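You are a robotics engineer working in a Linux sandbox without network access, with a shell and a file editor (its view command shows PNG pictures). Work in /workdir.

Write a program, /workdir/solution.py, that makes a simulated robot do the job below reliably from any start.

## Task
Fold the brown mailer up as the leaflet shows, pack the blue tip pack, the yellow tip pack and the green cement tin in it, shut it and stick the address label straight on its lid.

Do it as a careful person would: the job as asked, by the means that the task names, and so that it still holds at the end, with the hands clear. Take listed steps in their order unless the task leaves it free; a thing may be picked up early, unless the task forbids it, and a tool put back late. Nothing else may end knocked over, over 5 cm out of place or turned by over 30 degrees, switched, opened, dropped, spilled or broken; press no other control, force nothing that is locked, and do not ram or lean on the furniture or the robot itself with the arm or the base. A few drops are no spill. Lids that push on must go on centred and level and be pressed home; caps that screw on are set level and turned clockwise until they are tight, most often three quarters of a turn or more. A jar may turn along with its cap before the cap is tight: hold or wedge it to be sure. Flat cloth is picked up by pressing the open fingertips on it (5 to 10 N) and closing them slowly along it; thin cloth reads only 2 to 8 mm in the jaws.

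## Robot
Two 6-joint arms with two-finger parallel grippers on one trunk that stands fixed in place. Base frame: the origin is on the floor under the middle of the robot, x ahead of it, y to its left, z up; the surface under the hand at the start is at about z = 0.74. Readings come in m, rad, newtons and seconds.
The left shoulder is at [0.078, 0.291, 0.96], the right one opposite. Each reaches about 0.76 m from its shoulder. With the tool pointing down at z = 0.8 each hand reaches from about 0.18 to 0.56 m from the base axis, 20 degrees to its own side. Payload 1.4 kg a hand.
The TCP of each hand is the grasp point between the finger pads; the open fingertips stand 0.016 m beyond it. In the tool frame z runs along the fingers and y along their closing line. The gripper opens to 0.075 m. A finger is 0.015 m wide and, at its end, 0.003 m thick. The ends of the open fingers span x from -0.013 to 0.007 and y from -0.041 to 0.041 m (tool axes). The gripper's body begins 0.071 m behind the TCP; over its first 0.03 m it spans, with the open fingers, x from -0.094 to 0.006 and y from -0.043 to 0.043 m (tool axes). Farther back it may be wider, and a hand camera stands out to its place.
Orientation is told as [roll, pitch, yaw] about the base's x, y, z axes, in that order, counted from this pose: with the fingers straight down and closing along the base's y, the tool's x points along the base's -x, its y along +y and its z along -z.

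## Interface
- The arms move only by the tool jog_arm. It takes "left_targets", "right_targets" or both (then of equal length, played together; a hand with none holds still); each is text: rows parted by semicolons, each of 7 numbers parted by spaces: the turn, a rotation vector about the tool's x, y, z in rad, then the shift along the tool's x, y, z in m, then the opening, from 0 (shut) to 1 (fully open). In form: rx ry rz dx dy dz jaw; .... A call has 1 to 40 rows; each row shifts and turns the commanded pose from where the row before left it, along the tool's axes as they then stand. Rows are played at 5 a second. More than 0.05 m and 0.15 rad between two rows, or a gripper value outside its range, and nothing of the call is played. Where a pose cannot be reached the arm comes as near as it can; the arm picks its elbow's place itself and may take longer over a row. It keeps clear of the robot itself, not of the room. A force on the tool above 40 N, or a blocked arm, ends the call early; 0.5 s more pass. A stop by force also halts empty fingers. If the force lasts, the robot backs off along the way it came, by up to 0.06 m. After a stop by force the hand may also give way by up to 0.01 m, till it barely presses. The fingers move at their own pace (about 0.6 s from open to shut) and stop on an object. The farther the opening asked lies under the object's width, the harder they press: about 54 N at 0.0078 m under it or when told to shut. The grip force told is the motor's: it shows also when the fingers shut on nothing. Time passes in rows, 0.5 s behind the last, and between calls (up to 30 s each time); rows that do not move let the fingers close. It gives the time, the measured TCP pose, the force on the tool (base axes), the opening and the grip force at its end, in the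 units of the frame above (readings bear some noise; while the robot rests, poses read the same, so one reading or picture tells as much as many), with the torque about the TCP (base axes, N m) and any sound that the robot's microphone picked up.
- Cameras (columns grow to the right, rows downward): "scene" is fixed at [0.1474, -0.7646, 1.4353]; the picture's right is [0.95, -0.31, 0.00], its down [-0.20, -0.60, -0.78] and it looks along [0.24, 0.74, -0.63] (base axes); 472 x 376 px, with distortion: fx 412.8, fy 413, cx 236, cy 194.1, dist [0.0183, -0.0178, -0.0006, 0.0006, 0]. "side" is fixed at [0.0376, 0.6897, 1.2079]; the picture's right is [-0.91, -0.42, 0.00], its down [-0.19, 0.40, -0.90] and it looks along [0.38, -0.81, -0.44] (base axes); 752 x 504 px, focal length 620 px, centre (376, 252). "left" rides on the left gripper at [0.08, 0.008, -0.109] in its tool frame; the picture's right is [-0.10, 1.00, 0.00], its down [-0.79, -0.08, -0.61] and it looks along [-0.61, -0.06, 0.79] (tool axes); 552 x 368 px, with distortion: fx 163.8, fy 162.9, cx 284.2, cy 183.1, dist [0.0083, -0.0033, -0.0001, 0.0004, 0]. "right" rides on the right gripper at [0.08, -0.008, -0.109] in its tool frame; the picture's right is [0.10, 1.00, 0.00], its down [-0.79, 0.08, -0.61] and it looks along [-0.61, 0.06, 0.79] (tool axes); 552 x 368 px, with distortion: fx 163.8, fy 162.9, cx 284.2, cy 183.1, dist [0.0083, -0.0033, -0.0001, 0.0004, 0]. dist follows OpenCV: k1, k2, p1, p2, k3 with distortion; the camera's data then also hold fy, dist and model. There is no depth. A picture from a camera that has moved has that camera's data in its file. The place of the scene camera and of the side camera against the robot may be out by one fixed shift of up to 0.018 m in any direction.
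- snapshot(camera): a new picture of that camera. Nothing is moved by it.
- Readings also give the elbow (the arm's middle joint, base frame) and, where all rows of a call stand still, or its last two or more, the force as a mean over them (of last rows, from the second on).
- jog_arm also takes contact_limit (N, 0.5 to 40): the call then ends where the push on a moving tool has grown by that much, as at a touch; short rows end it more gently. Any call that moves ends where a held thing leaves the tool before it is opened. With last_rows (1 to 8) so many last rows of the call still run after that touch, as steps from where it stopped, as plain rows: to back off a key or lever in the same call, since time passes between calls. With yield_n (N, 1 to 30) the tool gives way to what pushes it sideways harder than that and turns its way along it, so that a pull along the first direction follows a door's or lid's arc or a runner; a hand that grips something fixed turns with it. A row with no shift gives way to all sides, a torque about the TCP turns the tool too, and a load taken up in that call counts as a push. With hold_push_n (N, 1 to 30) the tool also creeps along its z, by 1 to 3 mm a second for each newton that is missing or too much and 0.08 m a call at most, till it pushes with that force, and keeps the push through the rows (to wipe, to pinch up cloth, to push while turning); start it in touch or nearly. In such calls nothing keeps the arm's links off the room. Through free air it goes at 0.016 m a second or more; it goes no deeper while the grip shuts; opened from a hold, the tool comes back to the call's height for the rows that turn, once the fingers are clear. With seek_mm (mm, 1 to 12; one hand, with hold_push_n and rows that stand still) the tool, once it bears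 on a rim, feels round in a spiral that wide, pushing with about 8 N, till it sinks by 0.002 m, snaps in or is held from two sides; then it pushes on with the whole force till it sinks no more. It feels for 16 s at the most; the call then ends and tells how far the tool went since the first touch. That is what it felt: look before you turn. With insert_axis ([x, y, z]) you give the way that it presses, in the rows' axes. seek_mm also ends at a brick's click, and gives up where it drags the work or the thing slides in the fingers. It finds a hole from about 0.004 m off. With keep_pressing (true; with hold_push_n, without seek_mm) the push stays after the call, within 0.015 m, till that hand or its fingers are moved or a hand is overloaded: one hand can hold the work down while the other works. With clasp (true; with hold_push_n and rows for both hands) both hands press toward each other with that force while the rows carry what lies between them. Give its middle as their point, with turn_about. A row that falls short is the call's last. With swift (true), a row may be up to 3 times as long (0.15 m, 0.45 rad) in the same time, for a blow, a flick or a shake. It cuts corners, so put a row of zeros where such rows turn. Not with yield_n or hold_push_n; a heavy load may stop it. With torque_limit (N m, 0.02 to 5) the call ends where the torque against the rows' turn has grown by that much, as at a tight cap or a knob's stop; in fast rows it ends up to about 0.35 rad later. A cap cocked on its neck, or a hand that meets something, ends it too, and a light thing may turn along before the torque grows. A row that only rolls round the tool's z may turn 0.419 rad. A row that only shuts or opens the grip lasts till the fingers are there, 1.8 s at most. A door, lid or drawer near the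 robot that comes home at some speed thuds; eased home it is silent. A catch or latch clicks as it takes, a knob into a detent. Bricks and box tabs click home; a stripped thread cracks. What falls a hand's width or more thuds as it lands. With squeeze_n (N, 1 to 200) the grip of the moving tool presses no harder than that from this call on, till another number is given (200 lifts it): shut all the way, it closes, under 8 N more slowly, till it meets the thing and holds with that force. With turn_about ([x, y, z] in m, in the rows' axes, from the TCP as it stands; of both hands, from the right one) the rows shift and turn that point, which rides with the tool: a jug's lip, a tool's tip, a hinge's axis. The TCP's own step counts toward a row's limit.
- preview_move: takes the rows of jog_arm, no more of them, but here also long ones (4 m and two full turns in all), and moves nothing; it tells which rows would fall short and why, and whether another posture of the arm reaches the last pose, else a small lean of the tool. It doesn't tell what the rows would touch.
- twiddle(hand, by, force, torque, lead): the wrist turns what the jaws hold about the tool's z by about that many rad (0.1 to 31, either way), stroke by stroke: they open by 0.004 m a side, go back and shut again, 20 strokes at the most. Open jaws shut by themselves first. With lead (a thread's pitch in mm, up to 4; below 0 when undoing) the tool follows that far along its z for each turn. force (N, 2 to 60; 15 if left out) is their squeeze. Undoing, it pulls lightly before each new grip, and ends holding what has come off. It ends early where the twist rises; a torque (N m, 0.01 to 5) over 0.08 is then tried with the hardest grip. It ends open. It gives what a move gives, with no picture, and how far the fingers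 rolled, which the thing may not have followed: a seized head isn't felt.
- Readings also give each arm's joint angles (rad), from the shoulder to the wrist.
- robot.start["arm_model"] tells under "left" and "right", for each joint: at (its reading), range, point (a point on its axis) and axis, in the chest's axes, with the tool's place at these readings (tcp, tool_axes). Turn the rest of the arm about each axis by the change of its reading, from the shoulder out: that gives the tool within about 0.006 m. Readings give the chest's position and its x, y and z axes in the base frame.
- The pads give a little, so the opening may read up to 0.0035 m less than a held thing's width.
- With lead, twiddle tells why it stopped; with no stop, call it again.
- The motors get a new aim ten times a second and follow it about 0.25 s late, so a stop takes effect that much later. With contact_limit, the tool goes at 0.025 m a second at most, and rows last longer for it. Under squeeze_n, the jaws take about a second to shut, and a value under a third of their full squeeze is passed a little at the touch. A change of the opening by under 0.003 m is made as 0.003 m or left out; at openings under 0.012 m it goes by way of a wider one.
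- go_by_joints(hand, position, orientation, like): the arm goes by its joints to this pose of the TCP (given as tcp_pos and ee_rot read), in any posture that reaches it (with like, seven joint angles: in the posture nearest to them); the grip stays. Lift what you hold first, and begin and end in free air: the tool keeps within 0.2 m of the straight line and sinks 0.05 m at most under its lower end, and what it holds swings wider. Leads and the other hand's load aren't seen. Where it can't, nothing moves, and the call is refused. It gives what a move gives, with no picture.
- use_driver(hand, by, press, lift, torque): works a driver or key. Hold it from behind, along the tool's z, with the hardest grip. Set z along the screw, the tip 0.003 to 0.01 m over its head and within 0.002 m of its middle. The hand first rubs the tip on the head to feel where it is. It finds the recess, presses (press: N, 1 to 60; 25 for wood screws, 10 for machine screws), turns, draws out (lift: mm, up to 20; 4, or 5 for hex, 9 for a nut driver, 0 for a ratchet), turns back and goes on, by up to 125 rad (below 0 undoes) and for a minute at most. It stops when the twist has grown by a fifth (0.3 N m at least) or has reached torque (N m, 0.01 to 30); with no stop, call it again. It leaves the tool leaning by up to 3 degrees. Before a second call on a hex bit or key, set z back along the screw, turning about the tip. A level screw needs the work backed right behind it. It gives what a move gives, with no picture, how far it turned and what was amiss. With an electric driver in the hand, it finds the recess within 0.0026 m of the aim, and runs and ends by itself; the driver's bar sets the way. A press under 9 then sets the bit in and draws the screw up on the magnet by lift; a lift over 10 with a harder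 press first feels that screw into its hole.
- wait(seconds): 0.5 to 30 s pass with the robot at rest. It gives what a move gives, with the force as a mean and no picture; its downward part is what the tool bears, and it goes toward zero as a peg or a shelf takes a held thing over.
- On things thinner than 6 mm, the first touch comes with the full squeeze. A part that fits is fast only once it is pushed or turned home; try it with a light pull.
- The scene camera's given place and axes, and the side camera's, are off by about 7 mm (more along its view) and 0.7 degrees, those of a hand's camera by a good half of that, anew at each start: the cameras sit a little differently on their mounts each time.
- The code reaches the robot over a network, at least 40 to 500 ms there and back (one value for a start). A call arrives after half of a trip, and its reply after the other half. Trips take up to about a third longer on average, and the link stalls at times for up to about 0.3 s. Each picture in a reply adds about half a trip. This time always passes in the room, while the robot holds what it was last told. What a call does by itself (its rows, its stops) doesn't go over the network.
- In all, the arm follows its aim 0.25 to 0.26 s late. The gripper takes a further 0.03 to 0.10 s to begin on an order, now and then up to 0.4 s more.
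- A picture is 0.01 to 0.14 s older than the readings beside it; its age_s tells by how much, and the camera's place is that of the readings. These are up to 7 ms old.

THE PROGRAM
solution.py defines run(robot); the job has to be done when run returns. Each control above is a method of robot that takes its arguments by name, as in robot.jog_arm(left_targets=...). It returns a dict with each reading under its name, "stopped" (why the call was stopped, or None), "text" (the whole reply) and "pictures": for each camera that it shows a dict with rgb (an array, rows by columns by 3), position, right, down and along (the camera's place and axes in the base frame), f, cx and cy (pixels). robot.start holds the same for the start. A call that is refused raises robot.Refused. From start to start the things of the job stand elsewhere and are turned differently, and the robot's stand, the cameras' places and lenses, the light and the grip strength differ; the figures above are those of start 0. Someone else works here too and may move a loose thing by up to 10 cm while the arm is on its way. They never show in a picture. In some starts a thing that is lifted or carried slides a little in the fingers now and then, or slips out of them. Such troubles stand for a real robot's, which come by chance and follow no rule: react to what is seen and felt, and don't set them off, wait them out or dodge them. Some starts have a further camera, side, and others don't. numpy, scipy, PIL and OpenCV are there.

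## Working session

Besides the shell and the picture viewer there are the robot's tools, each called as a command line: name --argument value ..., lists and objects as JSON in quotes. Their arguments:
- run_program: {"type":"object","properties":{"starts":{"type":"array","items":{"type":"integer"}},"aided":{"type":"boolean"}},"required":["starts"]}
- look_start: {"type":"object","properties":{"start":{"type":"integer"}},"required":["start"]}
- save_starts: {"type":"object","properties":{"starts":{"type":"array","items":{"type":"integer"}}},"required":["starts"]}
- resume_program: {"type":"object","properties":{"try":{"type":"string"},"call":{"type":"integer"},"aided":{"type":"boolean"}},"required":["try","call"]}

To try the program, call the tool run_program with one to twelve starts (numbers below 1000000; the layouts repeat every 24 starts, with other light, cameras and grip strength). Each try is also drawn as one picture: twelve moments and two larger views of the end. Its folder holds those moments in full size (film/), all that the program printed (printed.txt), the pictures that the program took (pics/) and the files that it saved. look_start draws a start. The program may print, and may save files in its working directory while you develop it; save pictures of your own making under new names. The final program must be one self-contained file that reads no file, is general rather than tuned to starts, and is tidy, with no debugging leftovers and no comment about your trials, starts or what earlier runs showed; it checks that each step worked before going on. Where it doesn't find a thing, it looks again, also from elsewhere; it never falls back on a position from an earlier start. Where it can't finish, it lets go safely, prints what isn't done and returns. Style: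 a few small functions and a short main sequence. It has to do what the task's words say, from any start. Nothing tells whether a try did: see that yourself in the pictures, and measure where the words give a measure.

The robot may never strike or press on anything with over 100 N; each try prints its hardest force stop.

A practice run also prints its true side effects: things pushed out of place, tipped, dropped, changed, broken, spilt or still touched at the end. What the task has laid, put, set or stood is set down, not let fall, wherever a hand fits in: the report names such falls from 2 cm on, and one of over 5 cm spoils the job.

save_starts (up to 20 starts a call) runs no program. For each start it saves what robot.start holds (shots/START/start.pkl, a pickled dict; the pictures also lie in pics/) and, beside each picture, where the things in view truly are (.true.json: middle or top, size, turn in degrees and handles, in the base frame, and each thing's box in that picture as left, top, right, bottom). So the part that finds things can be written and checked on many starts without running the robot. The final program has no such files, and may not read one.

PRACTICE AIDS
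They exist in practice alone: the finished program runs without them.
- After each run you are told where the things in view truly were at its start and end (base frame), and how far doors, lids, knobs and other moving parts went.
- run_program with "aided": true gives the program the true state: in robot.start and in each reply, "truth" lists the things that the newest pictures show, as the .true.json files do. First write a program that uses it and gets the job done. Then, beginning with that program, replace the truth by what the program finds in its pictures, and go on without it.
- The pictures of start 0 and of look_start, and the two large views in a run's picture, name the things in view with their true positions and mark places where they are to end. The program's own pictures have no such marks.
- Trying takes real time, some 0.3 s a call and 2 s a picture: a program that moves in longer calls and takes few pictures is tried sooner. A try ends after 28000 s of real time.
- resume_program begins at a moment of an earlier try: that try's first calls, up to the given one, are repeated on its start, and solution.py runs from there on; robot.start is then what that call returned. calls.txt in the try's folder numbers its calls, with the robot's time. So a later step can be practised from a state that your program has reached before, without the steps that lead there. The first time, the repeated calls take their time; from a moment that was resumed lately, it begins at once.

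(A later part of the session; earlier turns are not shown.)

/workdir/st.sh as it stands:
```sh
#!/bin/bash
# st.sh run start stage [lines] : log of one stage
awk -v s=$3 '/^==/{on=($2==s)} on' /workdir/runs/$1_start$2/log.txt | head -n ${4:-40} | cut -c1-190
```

```bash
cd /workdir && cat src/h_fold.py
```

```text
# ---------------------------------------------------------------- folding

BEHIND = .017
ON_BASE = [(abs(u) * 2, (u, v)) for u, v in product((-.06, -.03, 0, .03, .06), (-.02, .01, .04))]
ON_BACK = [(abs(u) * 2, (u, .1)) for u in (-.06, -.04, -.02, 0, .02, .04, .06)]
NEAR_FRONT = [(abs(u + .03) * 2, (u, v)) for u, v in product((-.07, -.05, -.03), (-.035, -.015))]
NEAR_BACK = [(abs(u) * 2 + (v < .06) * .05, (u, v)) for u, v in product((-.07, -.05, -.03, 0, .03, .05, .07), (.035, .09))]
AROUND_BACK = [(abs(u) * 2 + .1, (u, v)) for u, v in product((-.06, -.04, .04, .06), (-.01, .15, .19))]
MIDDLE = [(abs(u) * 2 + abs(v) * 3, (u, v)) for u, v in product((-.06, -.03, 0, .03, .06), (0, .02))]


def pad_on(name, angles, along, flip, tilt, angle, lean, depth=0., jaw=.03):
    """The pad of the rear finger behind a flap's free edge, its tip reaching by depth past that edge."""
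    hinge, axis, way, up = crease(name, angles, 0)
    out, face = crease(name, angles, angle)[2:]
    leaning = turn(-axis, lean)
    R = leaning @ turn(way, tilt) @ axes(-up, axis * flip)
    corner = TIP - .006 * U * np.sign(np.round(R[:, 0] @ leaning @ up, 3))
    down = -leaning @ up if face @ leaning @ up > 0 else -out
    edge = hinge + axis * along + out * PANELS[name].reach() - face * CARD / 2
    return Aim(edge + depth * down, R, jaw, point=corner, finger=np.sign(R[:, 1] @ way))


def pads_along(name, angles, alongs, fuss=1):
    """Places along a flap's edge and turns of the hand, with their costs."""
    return [(cost + fuss * abs(tilt) / 300, partial(pad_on, name, dict(angles), along, flip, tilt))
            for (cost, along), flip, tilt in product(alongs, (1, -1), (0, -12, 12, -24, 24, -36, 36))]


def sweeping(pad, angle, lean=25):
    """A pad on the back of a flap that stands at this angle."""
    aim = pad(angle, np.interp(angle, [15, 60, 120, 165], [lean, 20, 5, 3]), .013)
    return aim.by(Z * max(.002 - aim.p[2], 0))


def pinch_on(name, point, inward, flip, slant, angles):
    """Shut fingertips at a point of a panel, given on the flat blank; they point inward, turned by slant."""
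    R, t = fold(angles)[name]
    return Aim(R @ [*point, CARD / 2] + t, R @ turn(Z, slant) @ axes(inward, np.cross(Z, inward) * flip))


def swung(grip, angle, weight=6):
    """A grip on a back ear, given for the upright wall, with the wall at this angle; it presses the base down."""
    aim = grip.turned(PANELS['back'].hinge, U, angle - 90)
    moment = np.interp(angle, [0, 15, 35], [0, .36, .22])
    under = np.array([aim.p[0], PANELS['back'].hinge[1] - moment / weight, aim.p[2]])
    return aim.on(aim.R.T @ (under - aim.tcp)).but(force=-weight * Z)


class Folder(Placer):
    upright = False

    def pry(self, hand, name, alongs, spots, angle):
        """Lifts a flap off the table by the friction of a pad on its edge, until its crease takes a set."""
        def at(pad, a):
            way, face = crease(name, flat, a)[2:]
            return pad(a, 5 - .3 * a, jaw=.045).but(force=(-way + .3 * face * min(1, a / 14)) * push)
        flat, push = {}, 6.5
        pads, out = pads_along(name, flat, alongs, 6), crease(name, flat, 0)[2]
        pad = pads[self.team(hand, [(cost, [at(pad, 0), at(pad, angle)]) for cost, pad in pads],
                             [{name: 0}, {name: angle}], flap(name), spots, 4 * out)][1]
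        start = pad(0, 5, jaw=.045)
        self.approach(hand, start.by(out * .01 + Z * .03))
        self.move(**{hand: [start.by(out * .006 + Z * .004), start.by(out * .005, force=-3 * Z)]}, step=.01, push=1.5)
        floor = Z * self.felt(hand).p[2]
        self.trace('floor', hand)
        ramp = (.004, 1, 1.5), (.002, 2, 1), (0, 3, 1), (0, 3, 10), (0, push, 10)
        self.move(**{hand: [start.by(floor + out * d, force=-inward * out - down * Z) for d, inward, down in ramp]}, push=1.5, brace=True)
        self.trace('seated', hand)
        self.move(**{hand: [at(pad, a).by(floor) for a in steps(0, angle, 3)]}, step=.006, push=1.5, brace=True)
        self.trace('pried', hand)
        end = self.aim(hand).but(force=NONE)
        self.move(**{hand: [end.by(out * .008), end.by(out * .03 + Z * .015)]}, brace=True)
        self.check(flap(name)[-1], .55 * (angle - 11), 9)

    def get_behind(self, hand, at, start, out):
        behind = at(start).by(out * BEHIND)
        self.approach(hand, behind.by(Z * .04))
        self.move(**{hand: [behind, at(start)]}, step=.01)

    def overbend(self, hand, name, alongs, spots, angle):
        """Pushes a flap that stands off the table over onto its neighbour, and lets it come back upright."""
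        start, out = self.angles[name], crease(name, self.angles, 0)[2]
        pads, marks = pads_along(name, self.angles, alongs), np.linspace(start, angle, 6)
        at = partial(sweeping, pads[self.team(hand, [(cost, [sweeping(pad, a) for a in marks]) for cost, pad in pads],
                                              [{name: a} for a in marks], flap(name), spots, 3 * out)][1])
        self.get_behind(hand, at, start, out)
        self.follow(hand, at, steps(start, angle, 14), 14)
        self.trace('over', hand)
        self.move(**{hand: [at(a) for a in steps(angle, angle * .44, 10)]}, brace=True)
        self.move(**{hand: at(angle * .44).by(out * .005 + Z * .04)})
        self.check(name, angle * .51, angle * .4)

    def start_front(self):
        """Gets a fingertip under the raised right front ear, lifts the front wall by the ear's root and sets the ear flat again."""
        def at(pad, a):
            out, face = crease('front', {}, a)[2:]
            return pad(a, np.interp(a, [35, 85], [30, 8]), .008).but(
                force=-out * np.interp(a, [35, 67], [5.5, 0]) + face * np.interp(a, [0, 14, 40], [0, 4, 2.5]))

        def pinched(pad, a):
            hinge, axis = crease(ear, {'front': 85})[:2]
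            return pad(85, 5, .015, CARD).on(TIP).by(.011 * U, jaw=0).turned(hinge, axis, a)
        ear, start, pads = 'right front ear', self.angles['front'], pads_along('front', {}, [(0, -.104)], 20)
        options = [(cost, [at(pad, 5), at(pad, 50), pinched(pad, -30)]) for cost, pad in pads]
        pad = pads[self.team('right', options, [{}, {'front': 50}, {'front': 85}], ['front', ear], NEAR_FRONT, -4 * V)][1]
        if start > 9:
            self.get_behind('right', lambda a: at(pad, a).but(force=NONE), start, -V)
        else:
            entry = pad(0, 30).by([.022, -.002, 0])
            self.approach('right', entry.by(-V * .006 + Z * .033))
            self.move(right=[entry.by(Z * .004), entry.but(force=-2 * Z)], step=.01, push=1)
            self.trace('floor', 'right')
            floor = self.felt('right').p[2]
            entry = entry.by(Z * ((floor + .0005 if floor > -.001 else .0035) - entry.p[2]))    # The tip may be off the table's edge.
            self.move(right=[entry, entry.by(V * .009, force=2.5 * V), entry.by([-.021, .009, 0], force=[-3, 3.5, 1])],
                      step=.005, push=1, brace=True)
            self.trace('wedged', 'right')
        self.follow('right', partial(at, pad), [max(start, 5)] + [a for a in (12, 22, 35, 50, 67, 85) if a > start + 3], steer=0)
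        self.move(right=[pinched(pad, 0).but(jaw=.02, force=2.5 * V), pinched(pad, 0).but(force=2 * V)], step=.006, squeeze=200, brace=True)
        self.grasped('right')
        eased = pinched(pad, -10)
        self.move(right=[eased, pinched(pad, -30), eased, eased.but(jaw=.04), eased.by(Z * .035, jaw=.04)])
        self.angles[ear] = 0
        self.check('front', 45, 15)

    def stand_front(self):
        ear = 'right front ear'
        self.settle()
        if self.angles['front'] < 9 and self.angles[ear] < 9:
            self.pry('right', ear, [(0, -.012), (.05, 0)], NEAR_FRONT, 42)
        if self.angles['front'] < 9 or self.angles[ear] > 9:
            self.start_front()
        if self.angles['front'] < 60:
            self.overbend('right', 'front', [(abs(u) * 2, u) for u in (-.07, -.05, -.03, .03, .05, .07)], ON_BASE, 148)

    def turn_front_ear(self, hand):
        """Pinches an ear of the standing front wall and turns it in, far past square, so that it stays in."""
        def at(flip, slant, a):
            return pinch_on(ear, (SIDES[hand] * .128, -.111), V, flip, slant, {'front': self.angles['front'] + 5, ear: a})
        ear, far = hand + ' front ear', [(0, (-SIDES[hand] * u, v)) for u, v in ((.06, 0), (.06, .1), (.135, 0))]
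        self.settle()
        start, wall = self.angles[ear], {'front': self.angles['front'] + 5}
        ways = list(product((1, -1), range(-30, 31, 10), (max(start, first) for first in (10, 22, 34))))
        options = [((abs(slant) + first) / 200, [at(flip, slant, a) for a in np.linspace(first, 157, 5)]) for flip, slant, first in ways]
        *way, first = ways[self.team(hand, options, [{**wall, ear: a} for a in np.linspace(start, 157, 5)], [ear, 'front'], far)]
        at = partial(at, *way)
        astride = at(first).but(p=at((start + first) / 2).p, jaw=.045)
        self.approach(hand, astride.by(-astride.R[:, 2] * .04))
        self.move(**{hand: [astride, at(first)]}, step=.01, squeeze=200)
        self.grasped(hand)
        self.move(**{hand: [at(a) for a in steps(first, 157, 10)]})
        self.trace('turned', hand)
        free = at(85).but(jaw=.025)
        self.move(**{hand: [at(a) for a in steps(157, 85, 10)] + [free, free.by(-free.R[:, 2] * .04)]})
        self.check(ear, 82, 60)

    def stand_back_ear(self, hand):
        ear, alongs = hand + ' back ear', [(0, SIDES[hand] * .008)]
        self.settle()
        if self.angles[ear] < 9:
            self.pry(hand, ear, alongs, NEAR_BACK, 50)
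        self.overbend(hand, ear, alongs, NEAR_BACK + AROUND_BACK, 176)

    def start_side(self, hand):
        """Raises an inner wall, pushes it upright, pinches it and lifts the outer wall by it."""
        def lifted(pad, a, upright=90):
            hinge = crease(top, {outer: a})[0]
            return pad(upright, 90 - upright, .018, CARD).on(TIP).by(hinge - PANELS[top].hinge, jaw=0)
        out, (outer, top, inner) = SIDES[hand] * U, flap(hand + ' outer')
        self.settle()
        if self.angles[outer] > 20:
            return
        if self.angles[top] + self.angles[inner] < 9:
            self.pry(hand, top, [(0, 0), (.1, .025), (.1, -.025)], MIDDLE, 55)
        start, pads = self.angles[outer] + self.angles[top] + self.angles[inner], pads_along(top, {}, [(0, 0)], 3)
        ways = [(cost + (25 - lean) / 60, pad, partial(sweeping, pad, lean=lean)) for (cost, pad), lean in product(pads, (25, 17, 10))]
        options = [(cost, [at(start).by(out * BEHIND), lifted(pad, 0), lifted(pad, 88)]) for cost, pad, at in ways]
        states = [{}, {top: 90, inner: 0}, {outer: 88, top: 2, inner: 0}]
        pad, at = ways[self.team(hand, options, states, flap(outer), MIDDLE, 3 * out)][1:]
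        self.get_behind(hand, at, start, out)
        self.follow(hand, at, steps(start, 88, 16))
        self.move(**{hand: [lifted(pad, 5).but(jaw=.015), lifted(pad, 5)]}, step=.01, squeeze=200, brace=True)
        self.grasped(hand)
        self.follow(hand, partial(lifted, pad), steps(5, 88, 14))
        end = lifted(pad, 50, 70)
        self.move(**{hand: [lifted(pad, 70, 80), end, end.but(jaw=.05), end.by(-end.R[:, 2] * .04, jaw=.05)]}, brace=True)
        self.angles.update({top: 4, inner: 19})
        self.check(outer, 39, 20)

    def raise_back(self, hand, angle):
        """Pinches a standing back ear, takes the back wall over from the other hand and swings it up to an angle.
        The ear may turn a little in the pinch, so the hand looks and makes up for that."""
        def at(tilt, splay, a):
            grip = Aim([s * .095, .034, .036], leaning(90 - start + tilt))
            return swung(grip.turned([s * .095, .0563, 0], s * Z, np.interp(a - start, [0, 25], [ajar, splay])), a)
        s, ear, start = SIDES[hand], hand + ' back ear', self.angles['back']
        ajar, ways, marks = 90 - self.angles[ear], list(product(range(-15, 31, 5), (0, 8, 16, 22))), np.linspace(start, angle, 8)
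        options = [((tilt + 2 * splay) / 200, [at(tilt, splay, a) for a in marks]) for tilt, splay in ways]
        way = ways[self.pick(hand, options, [{'back': a} for a in marks], [ear, 'back'])]
        self.pinch(hand, at(*way, start))
        if self.keeper:
            self.let_go(self.keeper, back=.04, up=.03)
        self.keeper = hand
        self.move(**{hand: [at(*way, a) for a in steps(start, angle, 4)]})
        self.trace('swung', hand)
        self.angles.update({'back': angle, ear: 90 - way[1] * .8})
        self.look(OTHER[hand], 'scene', spans={'back': (angle - 20, angle)})
        if self.angles['back'] < angle - 3:
            self.move(**{hand: [at(*way, a) for a in steps(angle, min(2 * angle - 1 - self.angles['back'], angle + 10), 4)]})
            self.trace('swung', hand)
            self.angles['back'] = angle

    def draw_walls(self, clamp):
        """The left hand draws the front wall upright with one fingertip on its ear, and sets the other tip on the back ear."""
        def edge(wall, point, angle):
            R, t = fold({**self.angles, wall: angle})[f'left {wall} ear']
            return R @ [*point, CARD / 2] + t

        def at(lean, a, share=0., weight=4):
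            span = edge('back', (-.122, .1256), 88) - front(88)
            x, y = turn(span, -lean) @ unit(np.cross(span, -Z)), unit(span)
            return Aim(front(a) + share * span, np.c_[x, y, np.cross(x, y)], norm(span) - CARD, -weight * Z,
                       TIP + V * norm(span) * (share - .5))
        front, start, leans = partial(edge, 'front', (-.139, -.1168)), self.angles['front'], (0, 6, 12, 18)
        options = [(lean / 100, [at(lean, a) for a in (start, 88)]) for lean in leans]
        at = partial(at, leans[self.pick('left', options, [{}, {'front': 88}], ['front', 'left front ear', 'left back ear'], clamp)])
        self.touch_down('left', at(start), push=2)
        self.trace('on', 'left')
        self.move(left=[at(a).but(force=V * .7 - 4 * Z) for a in steps(start, 88, 3)] + [at(88, .75, 12)], push=3)
        self.trace('both', 'left')
        if norm(self.felt('left').p - self.aim('left').p) > .008:
            raise Failed('the fingertips have missed the ears')
        self.angles.update(back=88, front=88)

    def stand_walls(self):
        """Brings front and back wall upright, and keeps them so by pinching both right ears where their ends meet.
        One hand holds on all the while, or the lid's weight would tip the mailer over."""
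        clamp = Aim([.097, .003, .028], leaning(31))
        if not self.keeper:
            self.settle()
            self.park('right')
        if self.angles['back'] < (75 if self.keeper == 'right' else 0 if self.keeper else 30):
            self.raise_back('left', max(self.angles['back'] + 3, 45))
        if self.keeper != 'right':
            self.raise_back('right', 88)
        self.draw_walls(clamp)
        self.keeper, slack = 'left', self.aim('right').on(TIP).but(force=NONE)
        self.move(right=[slack, slack.but(jaw=.03), clamp.but(jaw=.03), clamp], step=.012, squeeze=200)
        self.grasped('right')
        self.keeper = 'right'
        self.move(right=clamp.but(force=-13 * Z))
        self.let_go('left', self.goal['left'].jaw + .004)
        self.angles.update(dict.fromkeys(['right front ear', 'right back ear'], 89))
        self.look('left', *self.fixed, spans={'front': (60, 95), 'back': (40, 95)})
        if min(self.angles['front'], self.angles['back']) < 82 - 4 * self.attempt:
            raise Failed('the walls are not held upright')
        self.upright = True

    def roll(self, hand):
        """Pushes a side flap up and over the ears, squeezes its inner wall against the outer one and presses it home."""
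        def state(a):
            outer = min(a - bent, 90)
            top = np.interp(a - outer, [0, 90, 180], [0, 25, 70])
            return dict(zip(parts, (outer, top, a - outer - top)))

        def at(v, tilt, a):
            R, t = fold(state(a))[parts[2]]
            point = R @ [s * np.interp(a, [75, 110], [.234, .226]), palm(v, tilt).on(TIP).p[1], -np.interp(a, [150, 200], [.003, 0])] + t
            lean = np.interp(a, [60, 110, 190, 245], [35, 25, 20, 0])
            hand_axes = turn(s * V, lean) @ leaning(tilt)
            jaw = (np.interp(a, [166, 182, 200], [.12, .1, .098]) - s * point[0]) / np.cos(rad(lean))
            jaw = np.interp(a, [65, 115], [0, OPEN]) if a < 180 else jaw
            inward = -s * U * np.interp(a, [170, 190, 230, 250], [0, 1.5, 1.5, 0])
            return Aim(point, hand_axes, np.clip(jaw, 0, OPEN), inward, finger=-s * np.sign(hand_axes[0, 1]))

        def palm(v, tilt):
            return Aim([s * .095, v, .077], leaning(tilt), .013, point=PALM)
        s, parts, ears = SIDES[hand], flap(hand + ' outer'), [hand + ' front ear', hand + ' back ear']
        bent = self.angles[parts[1]] + self.angles[parts[2]]
        start, ways = self.angles[parts[0]] + bent, list(product((-.034, -.038), (33, 37)))
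        marks = np.linspace(start, 265, 8)
        options = [(tilt / 15 - 100 * v, [at(v, tilt, a) for a in marks] + [palm(v, tilt)]) for v, tilt in ways]
        way = ways[self.pick(hand, options, [state(a) for a in (*marks, 265)], parts + ears)]
        at = partial(at, *way)
        self.get_behind(hand, at, start, s * U)
        self.steady(OTHER[hand])
        self.angles.update(state(150))
        try:
            self.follow(hand, at, [a for a in steps(start, 180, 17) if start < 175] + [194, 208, 222, 236, 250], 20)
            self.move(**{hand: self.aim(hand).on(TIP).but(jaw=0, force=NONE)}, squeeze=200)
            self.grasped(hand, .005, .016)
            self.latch(hand, palm(*way).by(U * (self.felt(hand).p[0] - s * .095)))
        except Failed:
            reached = min(range(60, 251, 10), key=lambda a: norm(at(a).tcp - self.felt(hand).tcp))
            self.move(**{hand: [at(a) for a in steps(reached, min(reached, 120), 15)]})
            raise
        self.locked.update(dict.fromkeys(parts + ears + ['front', 'back'], 89.6))
        self.angles.update(self.locked)

    def latch(self, hand, home):
        """Presses a rolled wall down with the palm while the fingers let it go and squeeze it in turn, till its tabs click."""
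        light, firm, clicks = home.but(force=-9 * Z), home.but(force=V * 2 - 33 * Z), self.clicks
        prying = firm.turned(home.p, -SIDES[hand] * V, 7).but(force=firm.force)
        self.move(**{hand: [self.aim(hand).but(jaw=home.jaw), home.by(Z * .008), home.by(Z * .003), light]}, step=.005, push=5)
        for squeeze in 7, 25, 15, 25, 200, 7, 25:
            shut = [light] + [light.but(jaw=0)] * 6 + [firm.but(jaw=0)] * 2
            try:
                for way in shut, [prying.but(jaw=0)] + [prying.but(jaw=.017)] * 3:
                    self.move(**{hand: way}, push=4, squeeze=squeeze)
                    self.trace('press', hand)
                if self.clicks == clicks:
                    self.move(**{hand: [firm.but(jaw=.035)] * 2}, push=4)
                    self.trace('press', hand)
            except Failed:
                self.move(**{OTHER[hand]: self.aim(OTHER[hand]).but(force=-13 * Z)})
                if norm(self.felt(hand).on(PALM).p - home.p) > .04:
                    raise
            if self.clicks > clicks:
                return self.move(**{hand: home.but(force=-13 * Z, jaw=0)}, squeeze=30)
        raise Failed(f'the {hand} wall has not clicked home')

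    def keeps(self, hand):
        """Whether a hand that is to keep the mailer in shape still has card between its fingers."""
        return self.keeper == hand and .0008 < self.width(hand) < .016

    def close_side(self, hand):
        """Rolls a side wall in while the other hand holds the mailer down, and takes over from that hand."""
        self.move(**{OTHER[hand]: self.aim(OTHER[hand]).but(force=-13 * Z)})
        if self.locked:
            self.look(hand, 'scene', spans={hand + ' outer': (20, 70)})
        self.roll(hand)
        self.keeper = hand
        self.let_go(OTHER[hand], back=.08)

    def close_first_side(self):
        if self.keeper == 'right' and not self.keeps('right'):
            self.keeper, self.upright = None, False
        if not self.upright:
            self.stand_walls()
        if not self.locked:
            self.close_side('left')

    def close_last_side(self):
        if 'right outer' not in self.locked:
            if not self.keeps('left'):
                self.keeper = None
                self.take_wall('left')
                self.keeper = 'left'
            self.close_side('right')
        self.keeper = None
        self.let_go('right', back=.08)
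```

```bash
cd /workdir && grep -n -A400 '^== 13' runs/139_start102/log.txt | grep -E '==|look|pair|found|plan|down|pinch|NOTE' | head -48 | cut -c1-200
```

```text
146:== 13 close_last_side call 353 t 582.8
147-  look 356 rs q0.93 n284 [402 -10] -91.7 err[-1 0] 0.1 LI-3 rfe89(82)
148-  pair 0 0 0.59 [41 72 4 103] 0.98 [39 80 -8 101] [47]
149-  look 358 r q0.86 n143 [404 -9] -92.3 err[2 1] -0.5 
152-  pinch 375 r [92 13 36] d[6 2 2] F[-1 0 -1] w8.7 | [404 -6 742] -91 tilt0 rbe90 rfe90 ri125 ro90 rt54
154-  NOTE 380 heard: click, click
156-== 14 pack blue tip pack call 384 t 622.9
157-  found btp 0.54 [344 240] 49 err [3 4] -0.6
158-  found btp 0.53 [345 240] 48 err [3 4] -0.9
159-  pinch 392 l [-244 -76 7] d[-2 -3 0] F[0 0 0] w49.5 | [404 -7 741] -91 tilt0 
160-  look 396 l q0.98 n200 [402 -6] -91.3 err[0 1] -0.5 
161-  look 398 l q0.92 n190 [402 -6] -91.2 err[0 1] -0.4 
162-  pinch 398 l [32 -5 87] d[-3 -3 -1] F[0 0 0] w49.5 | [404 -7 741] -91 tilt0 
163-  down 400 l [30 -8 11] d[-4 -6 1] F[0 1 -3] w49.5 | [404 -7 741] -91 tilt0 
164-  pair 26 0 0.53 [126 99 17 232] 0.47 [237 123 178 212] [114]
165-  look 404 l q0.97 n97 [400 -7] -91.0 err[-2 0] -0.2 
167-== 15 pack yellow tip pack call 405 t 654.0
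168-  found ytp 0.42 [642 236] 102 err [1 4] -1.5
169-  pair 33 33 0.63 [40 119 16 102] 0.63 [40 119 16 102] [99]
170-  found ytp 0.55 [640 230] 103 err [0 -3] -0.5
171-  found ytp 0.41 [385 227] -3 err [1 0] -0.5
172-  look 418 ls q0.92 n106 [401 -8] -91.6 err[-1 -1] -0.8 
173-  found ytp 0.51 [385 227] 177 err [1 1] -0.3
174-  pinch 422 l [-235 -32 7] d[-1 -4 0] F[0 1 -2] w49.2 | [404 -7 741] -91 tilt0 
175-  look 426 l q0.98 n206 [401 -8] -91.5 err[-1 -1] -0.7 
176-  look 428 l q0.94 n174 [402 -6] -91.3 err[0 1] -0.5 
177-  pinch 428 l [-35 -7 87] d[-3 -4 -1] F[0 0 0] w49.2 | [404 -7 741] -91 tilt0 
178-  down 430 l [-37 -9 10] d[-3 -7 0] F[0 1 -4] w49.2 | [404 -7 741] -91 tilt0 
179-  pair 26 0 0.52 [126 100 17 231] 0.47 [237 123 178 212] [113]
180-  look 434 l q0.97 n95 [399 -9] -91.2 err[-3 -2] -0.4 
182-== 16 pack green cement tin call 435 t 701.5
183-  found gct 0.32 [705 113] 0 err [-3 -3] -29.2
184-  pair 54 54 0.46 [21 106 11 306] 0.46 [21 106 11 306] [99]
185-  found gct 0.44 [705 113] 0 err [-3 -2] -29.2
186-  found gct 0.26 [370 227] 0 err [-2 -1] -29.2
187-  look 452 lsS q0.58 n191 [334 9] -49.0 err[-2 6] -0.2 
188-  look 454 l q0.70 n166 [332 3] -49.7 err[-4 0] -0.9 
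189-  NOTE 455 left hand out of reach, approached as far as the arm can: row 5 (row 5: the arm would meet the robot's body; short by 0.008 m and 0.0 rad)
193-  look 463 lrsS q0.93 n556 [332 5] -50.0 err[-1 1] -0.2 LI2(1)
194-  look 467 lrsS q0.93 n560 [332 6] -50.0 err[0 1] -0.3 
195-  look 469 l q0.87 n170 [332 5] -50.0 err[-1 0] -0.2 
196-  NOTE 470 left hand out of reach, approached as far as the arm can: row 5 (row 5: the arm would meet the robot's body; short by 0.008 m and 0.0 rad)
200-  look 478 lrsS q0.92 n554 [333 5] -50.0 err[0 1] -0.2 
201-  look 482 lrsS q0.93 n551 [333 5] -50.0 err[0 1] -0.2 
202-  look 484 l q0.82 n170 [332 5] -50.0 err[-1 0] -0.2 
203-  NOTE 485 left hand out of reach, approached as far as the arm can: row 5 (row 5: the arm would meet the robot's body; short by 0.01 m and 0.0 rad)
207-  look 493 lrsS q0.94 n552 [332 6] -50.0 err[0 1] -0.2 
208-  look 497 lrsS q0.94 n563 [332 6] -50.1 err[0 1] -0.3 
```

```bash
cd /workdir && ./st.sh 139 112 12 70 | cut -c1-230
```

```text
== 12 close_first_side call 316 t 646.3
  pair 4 0 0.21 [42 125 9 29] 0.43 [240 123 189 159] [358]
  astray 317 l [-106 100 76] d[1 -1 -1] F[0 -1 2] w30.2 | [396 63 742] -90 tilt0 FR73 lbe91 lfe83 li19 lo41 rbe92
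  anchor 319 left [0 0 0] 1.9
  look 321 l q0.97 n102 [398 64] -90.0 err[1 1] 0.3 lbe81(91) li14(19)
  pinch 322 l [-98 90 25] d[0 -1 1] F[0 0 0] w2.2 | [395 65 742] -90 tilt0 FR73 lbe81 lfe83 li19 lo41 rbe92
  swung 324 l [-95 19 43] d[0 -1 1] F[0 1 -7] w2.0 | [395 65 742] -90 tilt0 BA44 FR73 lbe90 lfe83 li19 lo41 rbe92
  look 327 rs q0.90 n363 [397 65] -89.9 err[1 0] 0.3 BA44(44) lbe90(90) ri23
  pair 17 0 0.25 [40 87 8 110] 0.92 [62 127 -5 127] [65]
  astray 328 r [98 58 97] d[3 -3 1] F[1 0 1] w30.0 | [395 65 741] -90 tilt0 BA44 FR73 lbe90 lfe83 li19 lo41 rbe92
  anchor 330 right [0 0 0] 1.9
  look 332 r q0.83 n66 [396 64] -89.6 err[0 0] 0.6 
  pinch 333 r [95 65 41] d[0 0 0] F[0 0 0] w2.2 | [396 65 742] -90 tilt0 BA44 FR73 lbe90 lfe83 lo41 rbe88
  swung 336 r [98 19 37] d[0 -1 0] F[0 1 -6] w2.0 | [397 65 741] -91 tilt0 BA88 FR73 lbe90 li19 rbe80 rfe82
  look 339 ls q0.88 n254 [397 65] -91.3 err[-2 1] -0.0 BA84(88) rbe84(80) ro37(30)
  swung 340 r [99 19 36] d[1 0 0] F[0 0 -5] w2.0 | [399 66 742] -93 tilt0 BA91 FR73 lbe90 lfe83 li19 rbe80 rfe82
  pair 0 0 0.91 [89 143 4 155] 0.87 [31 66 -6 129] [24]
  travel l 0.1 q [-15 152] [-15 152] [35 190]
  astray 342 l [-148 -19 135] d[-47 12 18] F[8 -2 0] w45.4 | [394 35 744] -86 tilt1 BA91 FR73 li19 rbe94 rfe84
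  anchor 344 left [-3 11 3] 2.0
  look 349 lsS q0.47 n318 [395 30] -83.3 err[6 -1] -0.0 TILT 1 BA96(91) li17(19) rfe82(87) rbe84(96) ro28(26) ri20(23)
  FAILED 349 the mailer has moved
  look 355 lrsS q0.86 n522 [381 38] -78.3 err[1 1] -0.1 BA92(91) rbe84(98)
  look 359 lrsS q0.88 n490 [380 38] -78.3 err[0 1] -0.1 rbe84(98) ri23(23)
  pair 1 0 0.94 [89 115 -3 195] 0.87 [31 75 -6 109] [17]
  look 361 l q0.97 n187 [380 37] -78.2 err[0 1] 0.0 li14(19) rbe84(98)
  on 362 l [-101 -35 74] d[1 -1 1] F[0 0 -5] w45.1 | [379 38 741] -78 tilt0 BA91 FR73 lbe90 lfe83 li19 lo39 rbe98 rfe83
  both 364 l [-94 1 76] d[3 -19 6] F[-1 6 -19] w45.1 | [378 37 741] -78 tilt0 BA91 FR73 lbe90 lfe87 li19 lo39 rbe98 rfe82
  FAILED 365 the fingertips have missed the ears
  look 371 lrsS q0.88 n521 [379 39] -77.9 err[0 2] 0.4 rbe84(98)
  look 375 lrsS q0.86 n522 [380 39] -77.8 err[0 2] 0.4 rbe84(98) ro26(26)
  pair 1 0 0.93 [89 112 -3 195] 0.87 [31 75 -6 111] [17]
  look 377 l q0.98 n188 [380 38] -77.8 err[0 1] 0.4 rbe84(98)
  on 378 l [-100 -37 74] d[1 -1 0] F[0 0 -5] w45.1 | [378 39 741] -78 tilt0 BA91 FR72 lbe90 lfe83 li19 lo39 rbe98 rfe83
  both 380 l [-93 1 76] d[3 -19 6] F[-1 6 -19] w45.1 | [378 38 741] -78 tilt0 BA91 FR73 lbe90 lfe88 li19 lo39 rbe98 rfe82
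  FAILED 381 the fingertips have missed the ears
  look 387 lrsS q0.87 n520 [379 40] -77.5 err[1 2] 0.7 rbe84(98)
  look 391 lrsS q0.90 n520 [379 40] -77.5 err[1 1] 0.7 rbe84(98)
  pair 1 0 0.92 [89 111 -3 196] 0.87 [31 75 -6 111] [17]
  look 393 l q0.98 n184 [379 39] -77.5 err[1 0] 0.8 rbe84(98)
  on 394 l [-100 -36 74] d[2 -1 1] F[0 0 -5] w45.1 | [377 39 741] -78 tilt0 BA91 FR73 lbe90 lfe82 li19 lo39 rbe98 rfe83
  both 396 l [-93 2 77] d[4 -18 7] F[-1 6 -19] w45.1 | [377 39 741] -78 tilt0 BA91 FR73 lbe90 lfe88 li19 lo39 rbe98 rfe82
  FAILED 397 the fingertips have missed the ears
GAVE UP
```

```bash
cd /workdir && ls runs/139_start112/ | head -20; ls runs/139_start112/pics | tr '\n' ' ' | cut -c1-1500; sed -n '339,346p' runs/139_start112/calls.txt | cut -c1-250; cat tools/pk.py; cat tools/vw.py; cat tools/rv.py
```

```text
calls.txt
ck1.pkl
ck10.pkl
ck11.pkl
ck2.pkl
ck3.pkl
ck4.pkl
ck5.pkl
ck6.pkl
ck7.pkl
ck8.pkl
ck9.pkl
film
film.png
log.txt
peek
pics
printed.txt
solution.py
views
000_left.json 000_left.png 000_right.json 000_right.png 000_scene.json 000_scene.png 000_side.json 000_side.png 003_left.json 003_left.png 004_right.json 004_right.png 005_scene.json 005_scene.png 006_side.json 006_side.png 010_left.json 010_left.png 013_left.json 013_left.png 015_left.json 015_left.png 018_left.json 018_left.png 021_left.json 021_left.png 023_left.json 023_left.png 026_left.json 026_left.png 028_left.json 028_left.png 032_right.json 032_right.png 035_right.json 035_right.png 037_right.json 037_right.png 040_right.json 040_right.png 043_right.json 043_right.png 045_right.json 045_right.png 048_right.json 048_right.png 050_right.json 050_right.png 053_right.json 053_right.png 054_scene.json 054_scene.png 055_side.json 055_side.png 056_left.json 056_left.png 057_scene.json 057_scene.png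 058_side.json 058_side.png 059_left.json 059_left.png 060_scene.json 060_scene.png 061_side.json 061_side.png 062_left.json 062_left.png 063_scene.json 063_scene.png 064_side.json 064_side.png 067_left.json 067_left.png 068_scene.json 068_scene.png 072_left.json 072_left.png 073_scene.json 073_scene.png 074_side.json 074_side.png 077_left.json 077_left.png 081_right.json 081_right.png 088_left.json 088_left.png 089_right.json 089_right.png 091_scene.json 091_scene.png 093_left.json 093_left.png 097_right.json 097_right.png 104_left.json 104_left.png 105_right.json 105_right.png 106_scene.json 106_scene.png 109_left.json 109_left.png 112_right.json 112_right.png 119_left.json 119
339 686.8 s snapshot
340 688.6 s jog_arm
341 689.0 s snapshot
342 693.5 s jog_arm
343 694.0 s snapshot
344 695.5 s go_by_joints
345 697.0 s jog_arm
346 697.5 s snapshot
# pk.py RUN START n,n,n [scale] [x0 y0 x1 y1] : peeks (first at or after n) -> v/m.png
import cv2,glob,sys,numpy as np
a=sys.argv; fs=sorted(glob.glob(f'/workdir/runs/{a[1]}_start{a[2]}/peek/*.png'),key=lambda f:int(f.split('/')[-1].split('_')[0]))
k=float(a[4]) if len(a)>4 else 1; x0,y0,x1,y1=map(int,a[5:9]) if len(a)>5 else (0,0,360,360); ims=[]
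for n in map(int,a[3].split(',')):
    f=next(f for f in fs if int(f.split('/')[-1].split('_')[0])>=n); im=cv2.imread(f)[y0:y1,x0:x1]
    im=(255*(im/255.)**.7).astype(np.uint8); im=cv2.resize(im,None,fx=k,fy=k,interpolation=cv2.INTER_CUBIC); cv2.putText(im,f.split('/')[-1][:-4],(3,14),0,.5,(0,0,255)); ims.append(im)
c=max(1,1500//ims[0].shape[1]); ims+=[ims[0]*0]*(-len(ims)%c if len(ims)>c else 0)
cv2.imwrite('/workdir/v/m.png',np.vstack([np.hstack(ims[i:i+c]) for i in range(0,len(ims),c)]))
import sys,pickle,cv2,numpy as np,glob
# vw.py cols size RUN:START:call[,call..] ... -> v/m.png (fixed cameras are cropped about the mailer)
cols,S=int(sys.argv[1]),int(sys.argv[2]); ims=[]
for a in sys.argv[3:]:
    run,st,calls=a.split(':')
    for c in calls.split(','):
        cam,r,d=pickle.load(open(f'/workdir/runs/{run}_start{st}/views/{int(c):03d}.pkl','rb')); p=r['pictures'][cam]; im=cv2.imdecode(p['rgb'],1)[...,::-1].copy()
        if cam in('scene','side'):
            q=np.array([*d['state'][48:50],.81])-p['position']; z=q@p['along']; k=int(.21*p['f']/z)
            im=cv2.getRectSubPix(im,(2*k,int(1.6*k)),(int(p['cx']+p['f']*(q@p['right'])/z),int(p['cy']+p['f']*(q@p['down'])/z)))
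        else: im=im[:,46:506]
        im=cv2.resize(im,(S,S*4//5),interpolation=cv2.INTER_CUBIC); cv2.putText(im,f'{st}:{c} {cam}',(3,12),0,.4,(0,0,255)); ims.append(im)
ims+=[ims[0]*0]*(-len(ims)%cols)
cv2.imwrite('/workdir/v/m.png',np.vstack([np.hstack(ims[i:i+cols]) for i in range(0,len(ims),cols)]))
import sys,pickle,glob,json,time,os,io
for f in sorted(glob.glob('/workdir/src/[a-z]_*.py'))+['/workdir/tools/dev.py']: exec(compile(open(f).read(),f,'exec'))
src=open('/workdir/tools/load.py').read(); exec(src[src.index('def draw'):])
LOG[0]=sys.stdout
class Replay:
    Refused=KeyError
    def __init__(s,run,st,n): s.dir=f'/workdir/runs/{run}_start{st}/views/'; s.n=n-1; s.truth=s.old={}
    def snapshot(s,camera):
        while True:
            s.n+=1; cam,r,d=pickle.load(open(s.dir+'%03d.pkl'%s.n,'rb'))
            if cam==camera: break
        p=r['pictures'][cam]; s.truth.update({t['name']:t for t in r.get('truth',[])}); return {'pictures':{cam:{**p,'rgb':cv2.imdecode(p['rgb'],1)}}}
def at(run,st,n):
    cam,r,d=pickle.load(open(f'/workdir/runs/{run}_start{st}/views/{n:03d}.pkl','rb'))
    class R: start={**r,'arm_model':d['am'],'pictures':dict.fromkeys(d['fixed']),'chest position':d['chest']}; Refused=KeyError
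    R.go_by_joints=lambda **k:{**r,'t':0}; Dev.anchor=lambda s,h:(s.command.update({h:s.measured(h)}),s.wanted.update({h:s.joints(h)})); b=Dev(R); b.restore(d); b.robot=Replay(run,st,n); b.last=r; return b
```

```bash
cd /workdir && cat tools/dev.py
```

```text
import os, pickle, re, time
np.set_printoptions(precision=2,suppress=True,linewidth=200)
def mm(v): return '['+' '.join('%d'%x for x in np.round(np.array(v)*1e3))+']'
def pname(n):
    n=n[13:]
    return {'front wall':'front','back wall':'back'}.get(n) or n.replace(' wall top',' top').replace(' wall','').replace('lid wing','wing').replace('tuck flap','tuck').replace('lid tuck','tuck')
def angles_of(T):
    A={pname(n):t['now'] for n,t in T.items() if 'now' in t}; m=T.get('brown mailer')
    for n,t in T.items():
        w=pname(n).split()
        if m and len(w)==3 and w[2]=='ear' and w[1] not in A and abs(t['axis'][2])>.3:
            a=np.array(t['axis'])*np.sign(t['axis'][2]); A[w[1]]=deg(np.arctan2(a[2],a@turn(Z,m['yaw'])@V*(1 if w[1]=='back' else -1)))
    return A
def short(n): return ''.join(w[0] for w in n.split()) if ' ' in n else n[:2].upper()
def notes(r): return ' // '.join(l for l in r['text'].split('\n') if l and not l.startswith(('t:','left_','right_','chest','left joints','right joints','stops so far')))
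LOG=[None]
def say(*a):
    if LOG[0] is None: LOG[0]=open('log.txt','a',buffering=1)
    print(*a,file=LOG[0])
class Count:
    def __init__(s,r,n): s.r=r; s.n=n; s.start=r.start; s.Refused=r.Refused; s.truth=s.old={}
    def __getattr__(s,name):
        def f(**k):
            s.n+=1
            try: r=getattr(s.r,name)(**k)
            except s.Refused as e: say('  REFUSED',s.n,name,str(e)[:150]); raise
            if name=='go_by_joints': say('  anchor',s.n,k['hand'],mm(np.array(r[k['hand']+'_tcp_pos'])-k['position']),round(r['t']-s.bot.last['t'],1))
            if name=='snapshot':
                s.truth.update({t['name']:t for t in r.get('truth',[])})
                os.makedirs('views',exist_ok=True); pic=r['pictures'][k['camera']]
                pickle.dump((k['camera'],{**s.bot.last,**r,'pictures':{k['camera']:{**pic,'rgb':cv2.imencode('.png',pic['rgb'])[1]}}},s.bot.dump()),open('views/%03d.pkl'%s.n,'wb'))
            else:
                s.old=s.truth or s.old; s.truth={}
                if notes(r): say('  NOTE',s.n,notes(r)[:160])
            return r
        return f
class Done(Exception): pass
class Dev(Labeller):
    sill=.3; first=last=ck=None; off=np.zeros(3); n_edges=0; shown={}; stage=0; dry=False
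    def __init__(s,robot):
        start=robot.start; s.robot=Count(robot,0); s.robot.bot=s; s.skip=0
        if s.ck:
            d=pickle.load(open(s.ck,'rb')); d=d[2] if type(d) is tuple else d; s.robot.start={**start,'arm_model':d['am'],'pictures':dict.fromkeys(d['fixed']),'chest position':d['chest']}
        s.asleep=bool(s.ck); Labeller.__init__(s,s.robot); s.asleep=False; s.am=s.robot.start['arm_model']; s.chest=s.robot.start['chest position']
        if s.ck: s.restore(d); s.skip=s.stage+1; s.stage=0
    def anchor(s,h):
        if not s.asleep: return Labeller.anchor(s,h)
        s.command[h],s.wanted[h]=s.measured(h),s.joints(h)
    def dump(s):
        d={k:v for k,v in vars(s).items() if k not in('robot','arms','goal','things','last','skip','loads','watching','asleep')}
        return deepcopy(dict(d,goal={h:vars(g) for h,g in s.goal.items()},things={n:tuple(b) for n,b in s.things.items()},load=s.arms['left'].load,n=s.robot.n,rload=s.arms['right'].load,held={h:(vars(l.grip),*l[1:]) for h,l in s.loads.items()}))
    def restore(s,d):
        d=deepcopy(d); s.state[:]=d.pop('state'); s.robot.n=d.pop('n'); s.arms['left'].load=d.pop('load'); s.arms['right'].load=d.pop('rload',np.zeros((0,4))); s.loads={h:Load(Aim(**l[0]),*l[1:]) for h,l in d.pop('held',{}).items()}; s.goal={h:Aim(**g) for h,g in d.pop('goal').items()}; s.things={n:Block(*b) for n,b in d.pop('things').items()}; vars(s).update(d); s.command={h:(*c[:2],s.goal[h].jaw) for h,c in s.command.items()}
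    def persist(s,step,*a,**k):
        s.stage+=1
        if s.stage<s.skip: return
        name=getattr(step,'__name__',None) or step.func.__name__+' '+str(step.args[0])
        say('==',s.stage,name,'call',s.robot.n,'t',s.last['t'])
        def logged():
            try: return step()
            except Failed as e: say('  FAILED',s.robot.n,e); raise
        Labeller.persist(s,logged,*a,**{**k,**({'tries':s.tries} if s.tries else {})})
        if not s.dry: pickle.dump(s.dump(),open('ck%d.pkl'%s.stage,'wb'))
        if s.stage==s.stop: raise Done
    def pack_all(s):
        if s.skip<=14: return Labeller.pack_all(s)
        for u,floor in (.034, CARD), (-.034, CARD), (0, .021):
            waiting=sorted([n for n in ITEMS if n in s.things] or ITEMS,key=lambda n:n in s.things and s.stage+1>=s.skip and (s.best_grip(n) is None,s.things[n].centre[0]))
            s.persist(partial(s.pack,waiting[0],u,floor),tries=5)
    def glance(s,kind):
        if not s.peek or s.fine and s.stage not in s.fine: return ''
        s.robot.truth={}; os.makedirs('peek',exist_ok=True); os.makedirs('views',exist_ok=True)
        for c in s.fixed[::-1][:s.peek]:
            s.robot.n+=1; r=s.robot.r.snapshot(camera=c); p=r['pictures'][c]; s.robot.truth.update({t['name']:t for t in r.get('truth',[])})
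            v=View(c,p,s.state[SLOTS[c]]); x,y=v.project(s.pose[1]+Z*.08).astype(int); k=int(.19*v.f/norm(v.position-s.pose[1]))
            cv2.imwrite('peek/%03d_%s.png'%(s.robot.n,kind),cv2.resize(cv2.getRectSubPix(p['rgb'][...,::-1].copy(),(2*k,2*k),(int(x),int(y))),(360,360),interpolation=cv2.INTER_CUBIC))
        if kind!='step': pickle.dump((None,None,s.dump()),open('views/%03d.pkl'%s.robot.n,'wb'))
        T=s.robot.truth; m=T.get('brown mailer'); A=angles_of(T)
        return '| '+(m and '%s %.0f tilt%g '%(mm(m['centre']),m['yaw'],m['tilt']) or '')+' '.join('%s%.0f'%(short(n),a) for n,a in sorted(A.items()) if n not in s.locked and abs(a)>2.5 and (s.stage not in(12,13) or n[:4]!=('righ' if s.stage==12 else 'left') or 'ear' in n))
    def snap(s,kind,cams=('right',),h='right',thing=LABEL):
        os.makedirs('peek',exist_ok=True); os.makedirs('views',exist_ok=True); T={}
        for c in cams:
            s.robot.n+=1; r=s.robot.r.snapshot(camera=c); p=r['pictures'][c]; T.update({t['name']:t for t in r.get('truth',[])})
            pickle.dump((c,{**s.last,**r,'pictures':{c:{**p,'rgb':cv2.imencode('.png',p['rgb'])[1]}}},s.dump()),open('views/%03d.pkl'%s.robot.n,'wb'))
            v=View(c,p,s.state[SLOTS[c]],*((s.arms[c],s.joints(c)) if c in HANDS else ())); w=s.felt(h).on(TIP).moved(*s.pose).p; x,y=v.project(w).astype(int); k=int(.085*v.f/norm(v.position-w))
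            cv2.imwrite('peek/%03d_%s.png'%(s.robot.n,kind),cv2.resize(cv2.getRectSubPix(p['rgb'][...,::-1].copy(),(2*k,2*k),(int(x),int(y))),(360,360),interpolation=cv2.INTER_CUBIC))
        t=T.get(thing); say('  snap',s.robot.n,kind,s.tell(h),t and '| %s %.0f tilt%s'%(mm(t['centre']),t['yaw'],t.get('tilt')))
    def tell(s,h):
        f=s.felt(h); return '%s %s d%s F%s w%.1f'%(h[0],mm(f.p),mm(f.p-s.aim(h).p),mm(f.force/1e3),s.width(h)*1e3)
    def follow(s,hand,at,marks,*a,**k):
        try: Labeller.follow(s,hand,at,marks,*a,**k)
        finally: say('  follow',round(marks[-1]),s.tell(hand),s.glance('follow'))
    def trace(s,kind,*a):
        T=s.robot.old if kind=='look' and len(a[0])>8 else s.robot.truth
        if kind=='count': s.n_edges=a[0]
        elif kind=='step':
            if s.stage in s.steps: say('   step',round(a[1]),s.tell(a[0]),s.tell(OTHER[a[0]]),s.glance('step'))
        elif kind=='travel':
            if a[2].max()>.7 or a[3][:,3:5].min()<0: say('  travel',a[0][0],'%.1f'%a[2].max(),'qtscogl'[a[2].argmax()],*(mm(x[3:5]) for x in (a[3][0],a[3].min(0),a[3][-1])))
        elif kind=='pair':
            gap=min(gap_between(a[0].true,a[1].true).min(),gap_between(a[0].told,a[1].told).min()) if a[0] is not a[1] else .099
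            say('  pair',a[0].index,a[1].index,'%.2f'%a[0].margins[0],mm(a[0].margins[1:]),'%.2f'%a[1].margins[0],mm(a[1].margins[1:]),mm([gap]))
        elif kind=='look':
            m=T.get('brown mailer'); A=angles_of(T); e=''
            if m:
                d=s.state[POSE]-[*m['centre'][:2],m['yaw']]
                if len(a[0])>8: s.off=d; say('  offsets',*(deg(s.arms[h].error[:6]).round(1) for h in HANDS),d)
                d=d-s.off; e='err%s %.1f'%(mm(d[:2]),d[2])+(' TILT %g'%m['tilt'] if m['tilt'] else '')
            say('  look',s.robot.n,''.join(v.name[0] if v.name!='side' else 'S' for v in a[0][:5]),'q%.2f n%d'%(a[1],s.n_edges),mm(s.state[48:50]),'%.1f'%s.state[50],e,
                ' '.join('%s%.0f'%(short(n),s.angles[n])+('(%.0f)'%A[n] if n in A else '') for n in CREASES if n not in s.locked and (abs(s.angles[n]-s.shown.get(n,0))>2.5 or abs(A.get(n,s.angles[n])-s.angles[n])>3.5 and n[-3:] not in('top','ner'))))
            s.shown={n:s.angles[n] if abs(s.angles[n]-s.shown.get(n,0))>2.5 else s.shown.get(n,0) for n in CREASES}
        elif kind=='found':
            b,t=s.things[a[0]],T.get(a[0]); say('  found',short(a[0]),'%.2f'%s.score,mm(b.centre[:2]),'%.0f'%b.yaw,*(['err',mm((b.centre-t['centre'])[:2]-s.off[:2]),'%.1f'%((b.yaw-t['yaw']-s.off[2]+90)%180-90)] if t else []))
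        elif kind=='snap':
            if s.peek: s.snap(a[0],('right',) if a[0] in('lifted','held','up') else s.fixed[-1:])
        elif kind=='spot': s.score=a[1]
        elif kind=='plan': say('  plan',*('%.3f,%.3f,%.0f'%tuple(p) for p in a[0]),*map(short,a[1]))
        elif isinstance(a[0],str) and a[0] in HANDS: say('  '+kind,s.robot.n,s.tell(a[0]),s.glance(kind))
        else: say('  '+kind,*a)
Dev.stop=0
Dev.tries=Dev.peek=0; Dev.fine=Dev.steps=()
def develop(source=None,stage=0,stop=0,tries=0,peek=0,fine=(),view=0,todo='',steps=()):
    Dev.tries,Dev.peek,Dev.fine,Dev.steps=tries,peek,fine,steps
    def run(robot):
        start=os.getcwd().split('start')[-1]; Dev.stop=stop; Dev.ck=source and f'/workdir/runs/{source}_start{start}/ck{stage}.pkl'
        if view: Dev.ck=f'/workdir/runs/{source}_start{start}/views/{view:03d}.pkl'
        bot=Dev(robot)
        try:
            if todo: bot.attempt=0; bot.stage=bot.skip-1; exec(todo,globals(),{'b':bot}); raise Done
            fold_up(bot); bot.pack_all(); shut(bot); label(bot); bot.back_off(); say('DONE',bot.last['t'])
            for c in bot.fixed: bot.view(c)
        except Done: say('STOP',bot.robot.n)
        except Failed as e: print('FAILED at stage',bot.stage,e); say('GAVE UP')
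    return run
```

```bash
cd /workdir && ls runs/139_start112/peek | tr '\n' ' '; python3 tools/pk.py 139 112 336,341,343,362,364 1.3
```

```text
318_astray.png 323_pinch.png 325_swung.png 329_astray.png 334_pinch.png 337_swung.png 341_swung.png 343_astray.png 363_on.png 365_both.png 379_on.png 381_both.png 395_on.png 397_both.png 
```

View /workdir/v/m.png

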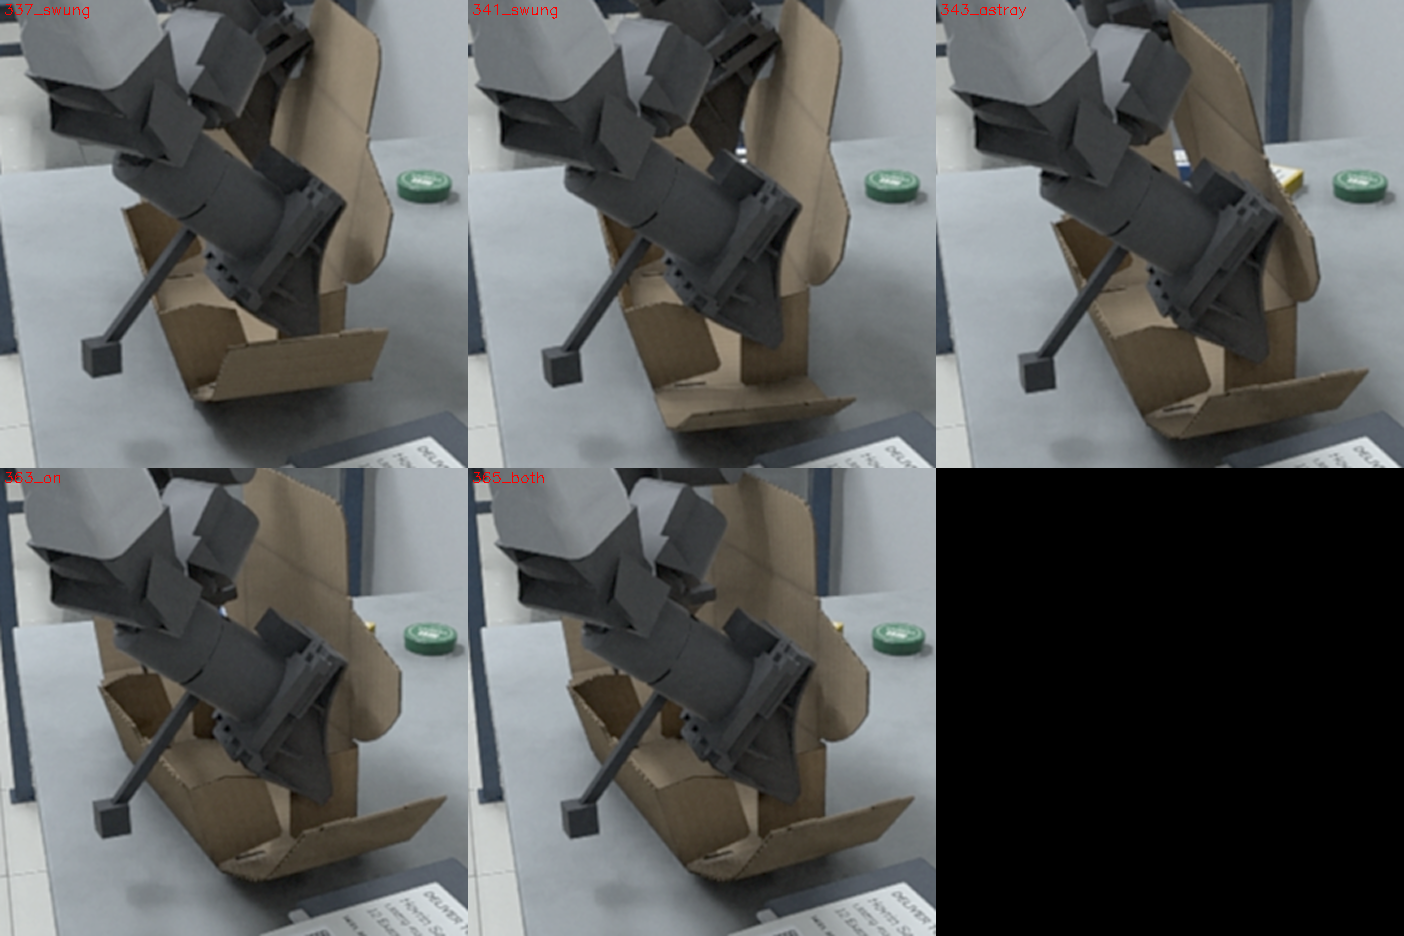

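```bash
cd /workdir && for d in runs/138_start* runs/139_start*; do awk -v n=$(basename $d) '/^== /{s=$2} /^  travel/{print n,"@"s,$0}' $d/log.txt; done | cut -c1-120 | awk '{k=$2" "$4" "$6; c[k]++; if(c[k]<=3) ex[k]=ex[k]" | "substr($1,10)" "$5" "$7" "$8" "$9" "$10" "$11" "$12} END{for(k in c) print k,c[k],ex[k]}' | sort -V
```

```text
@12 l q 1  | 112 0.1 [-15 152] [-15 152] [35 190]
@14 l q 1  | 91 0.1 [166 273] [-1 39] [-1 39]
@16 l c 2  | 92 0.1 [0 51] [-1 38] [12 39] | 98 0.2 [13 249] [13 -21] [56 -21]
@16 l q 3  | 96 0.1 [11 240] [11 -3] [84 -3] | 98 0.1 [60 -26] [56 -26] [56 -21] | 109 0.1 [8 246] [8 -33] [96 -33]
```

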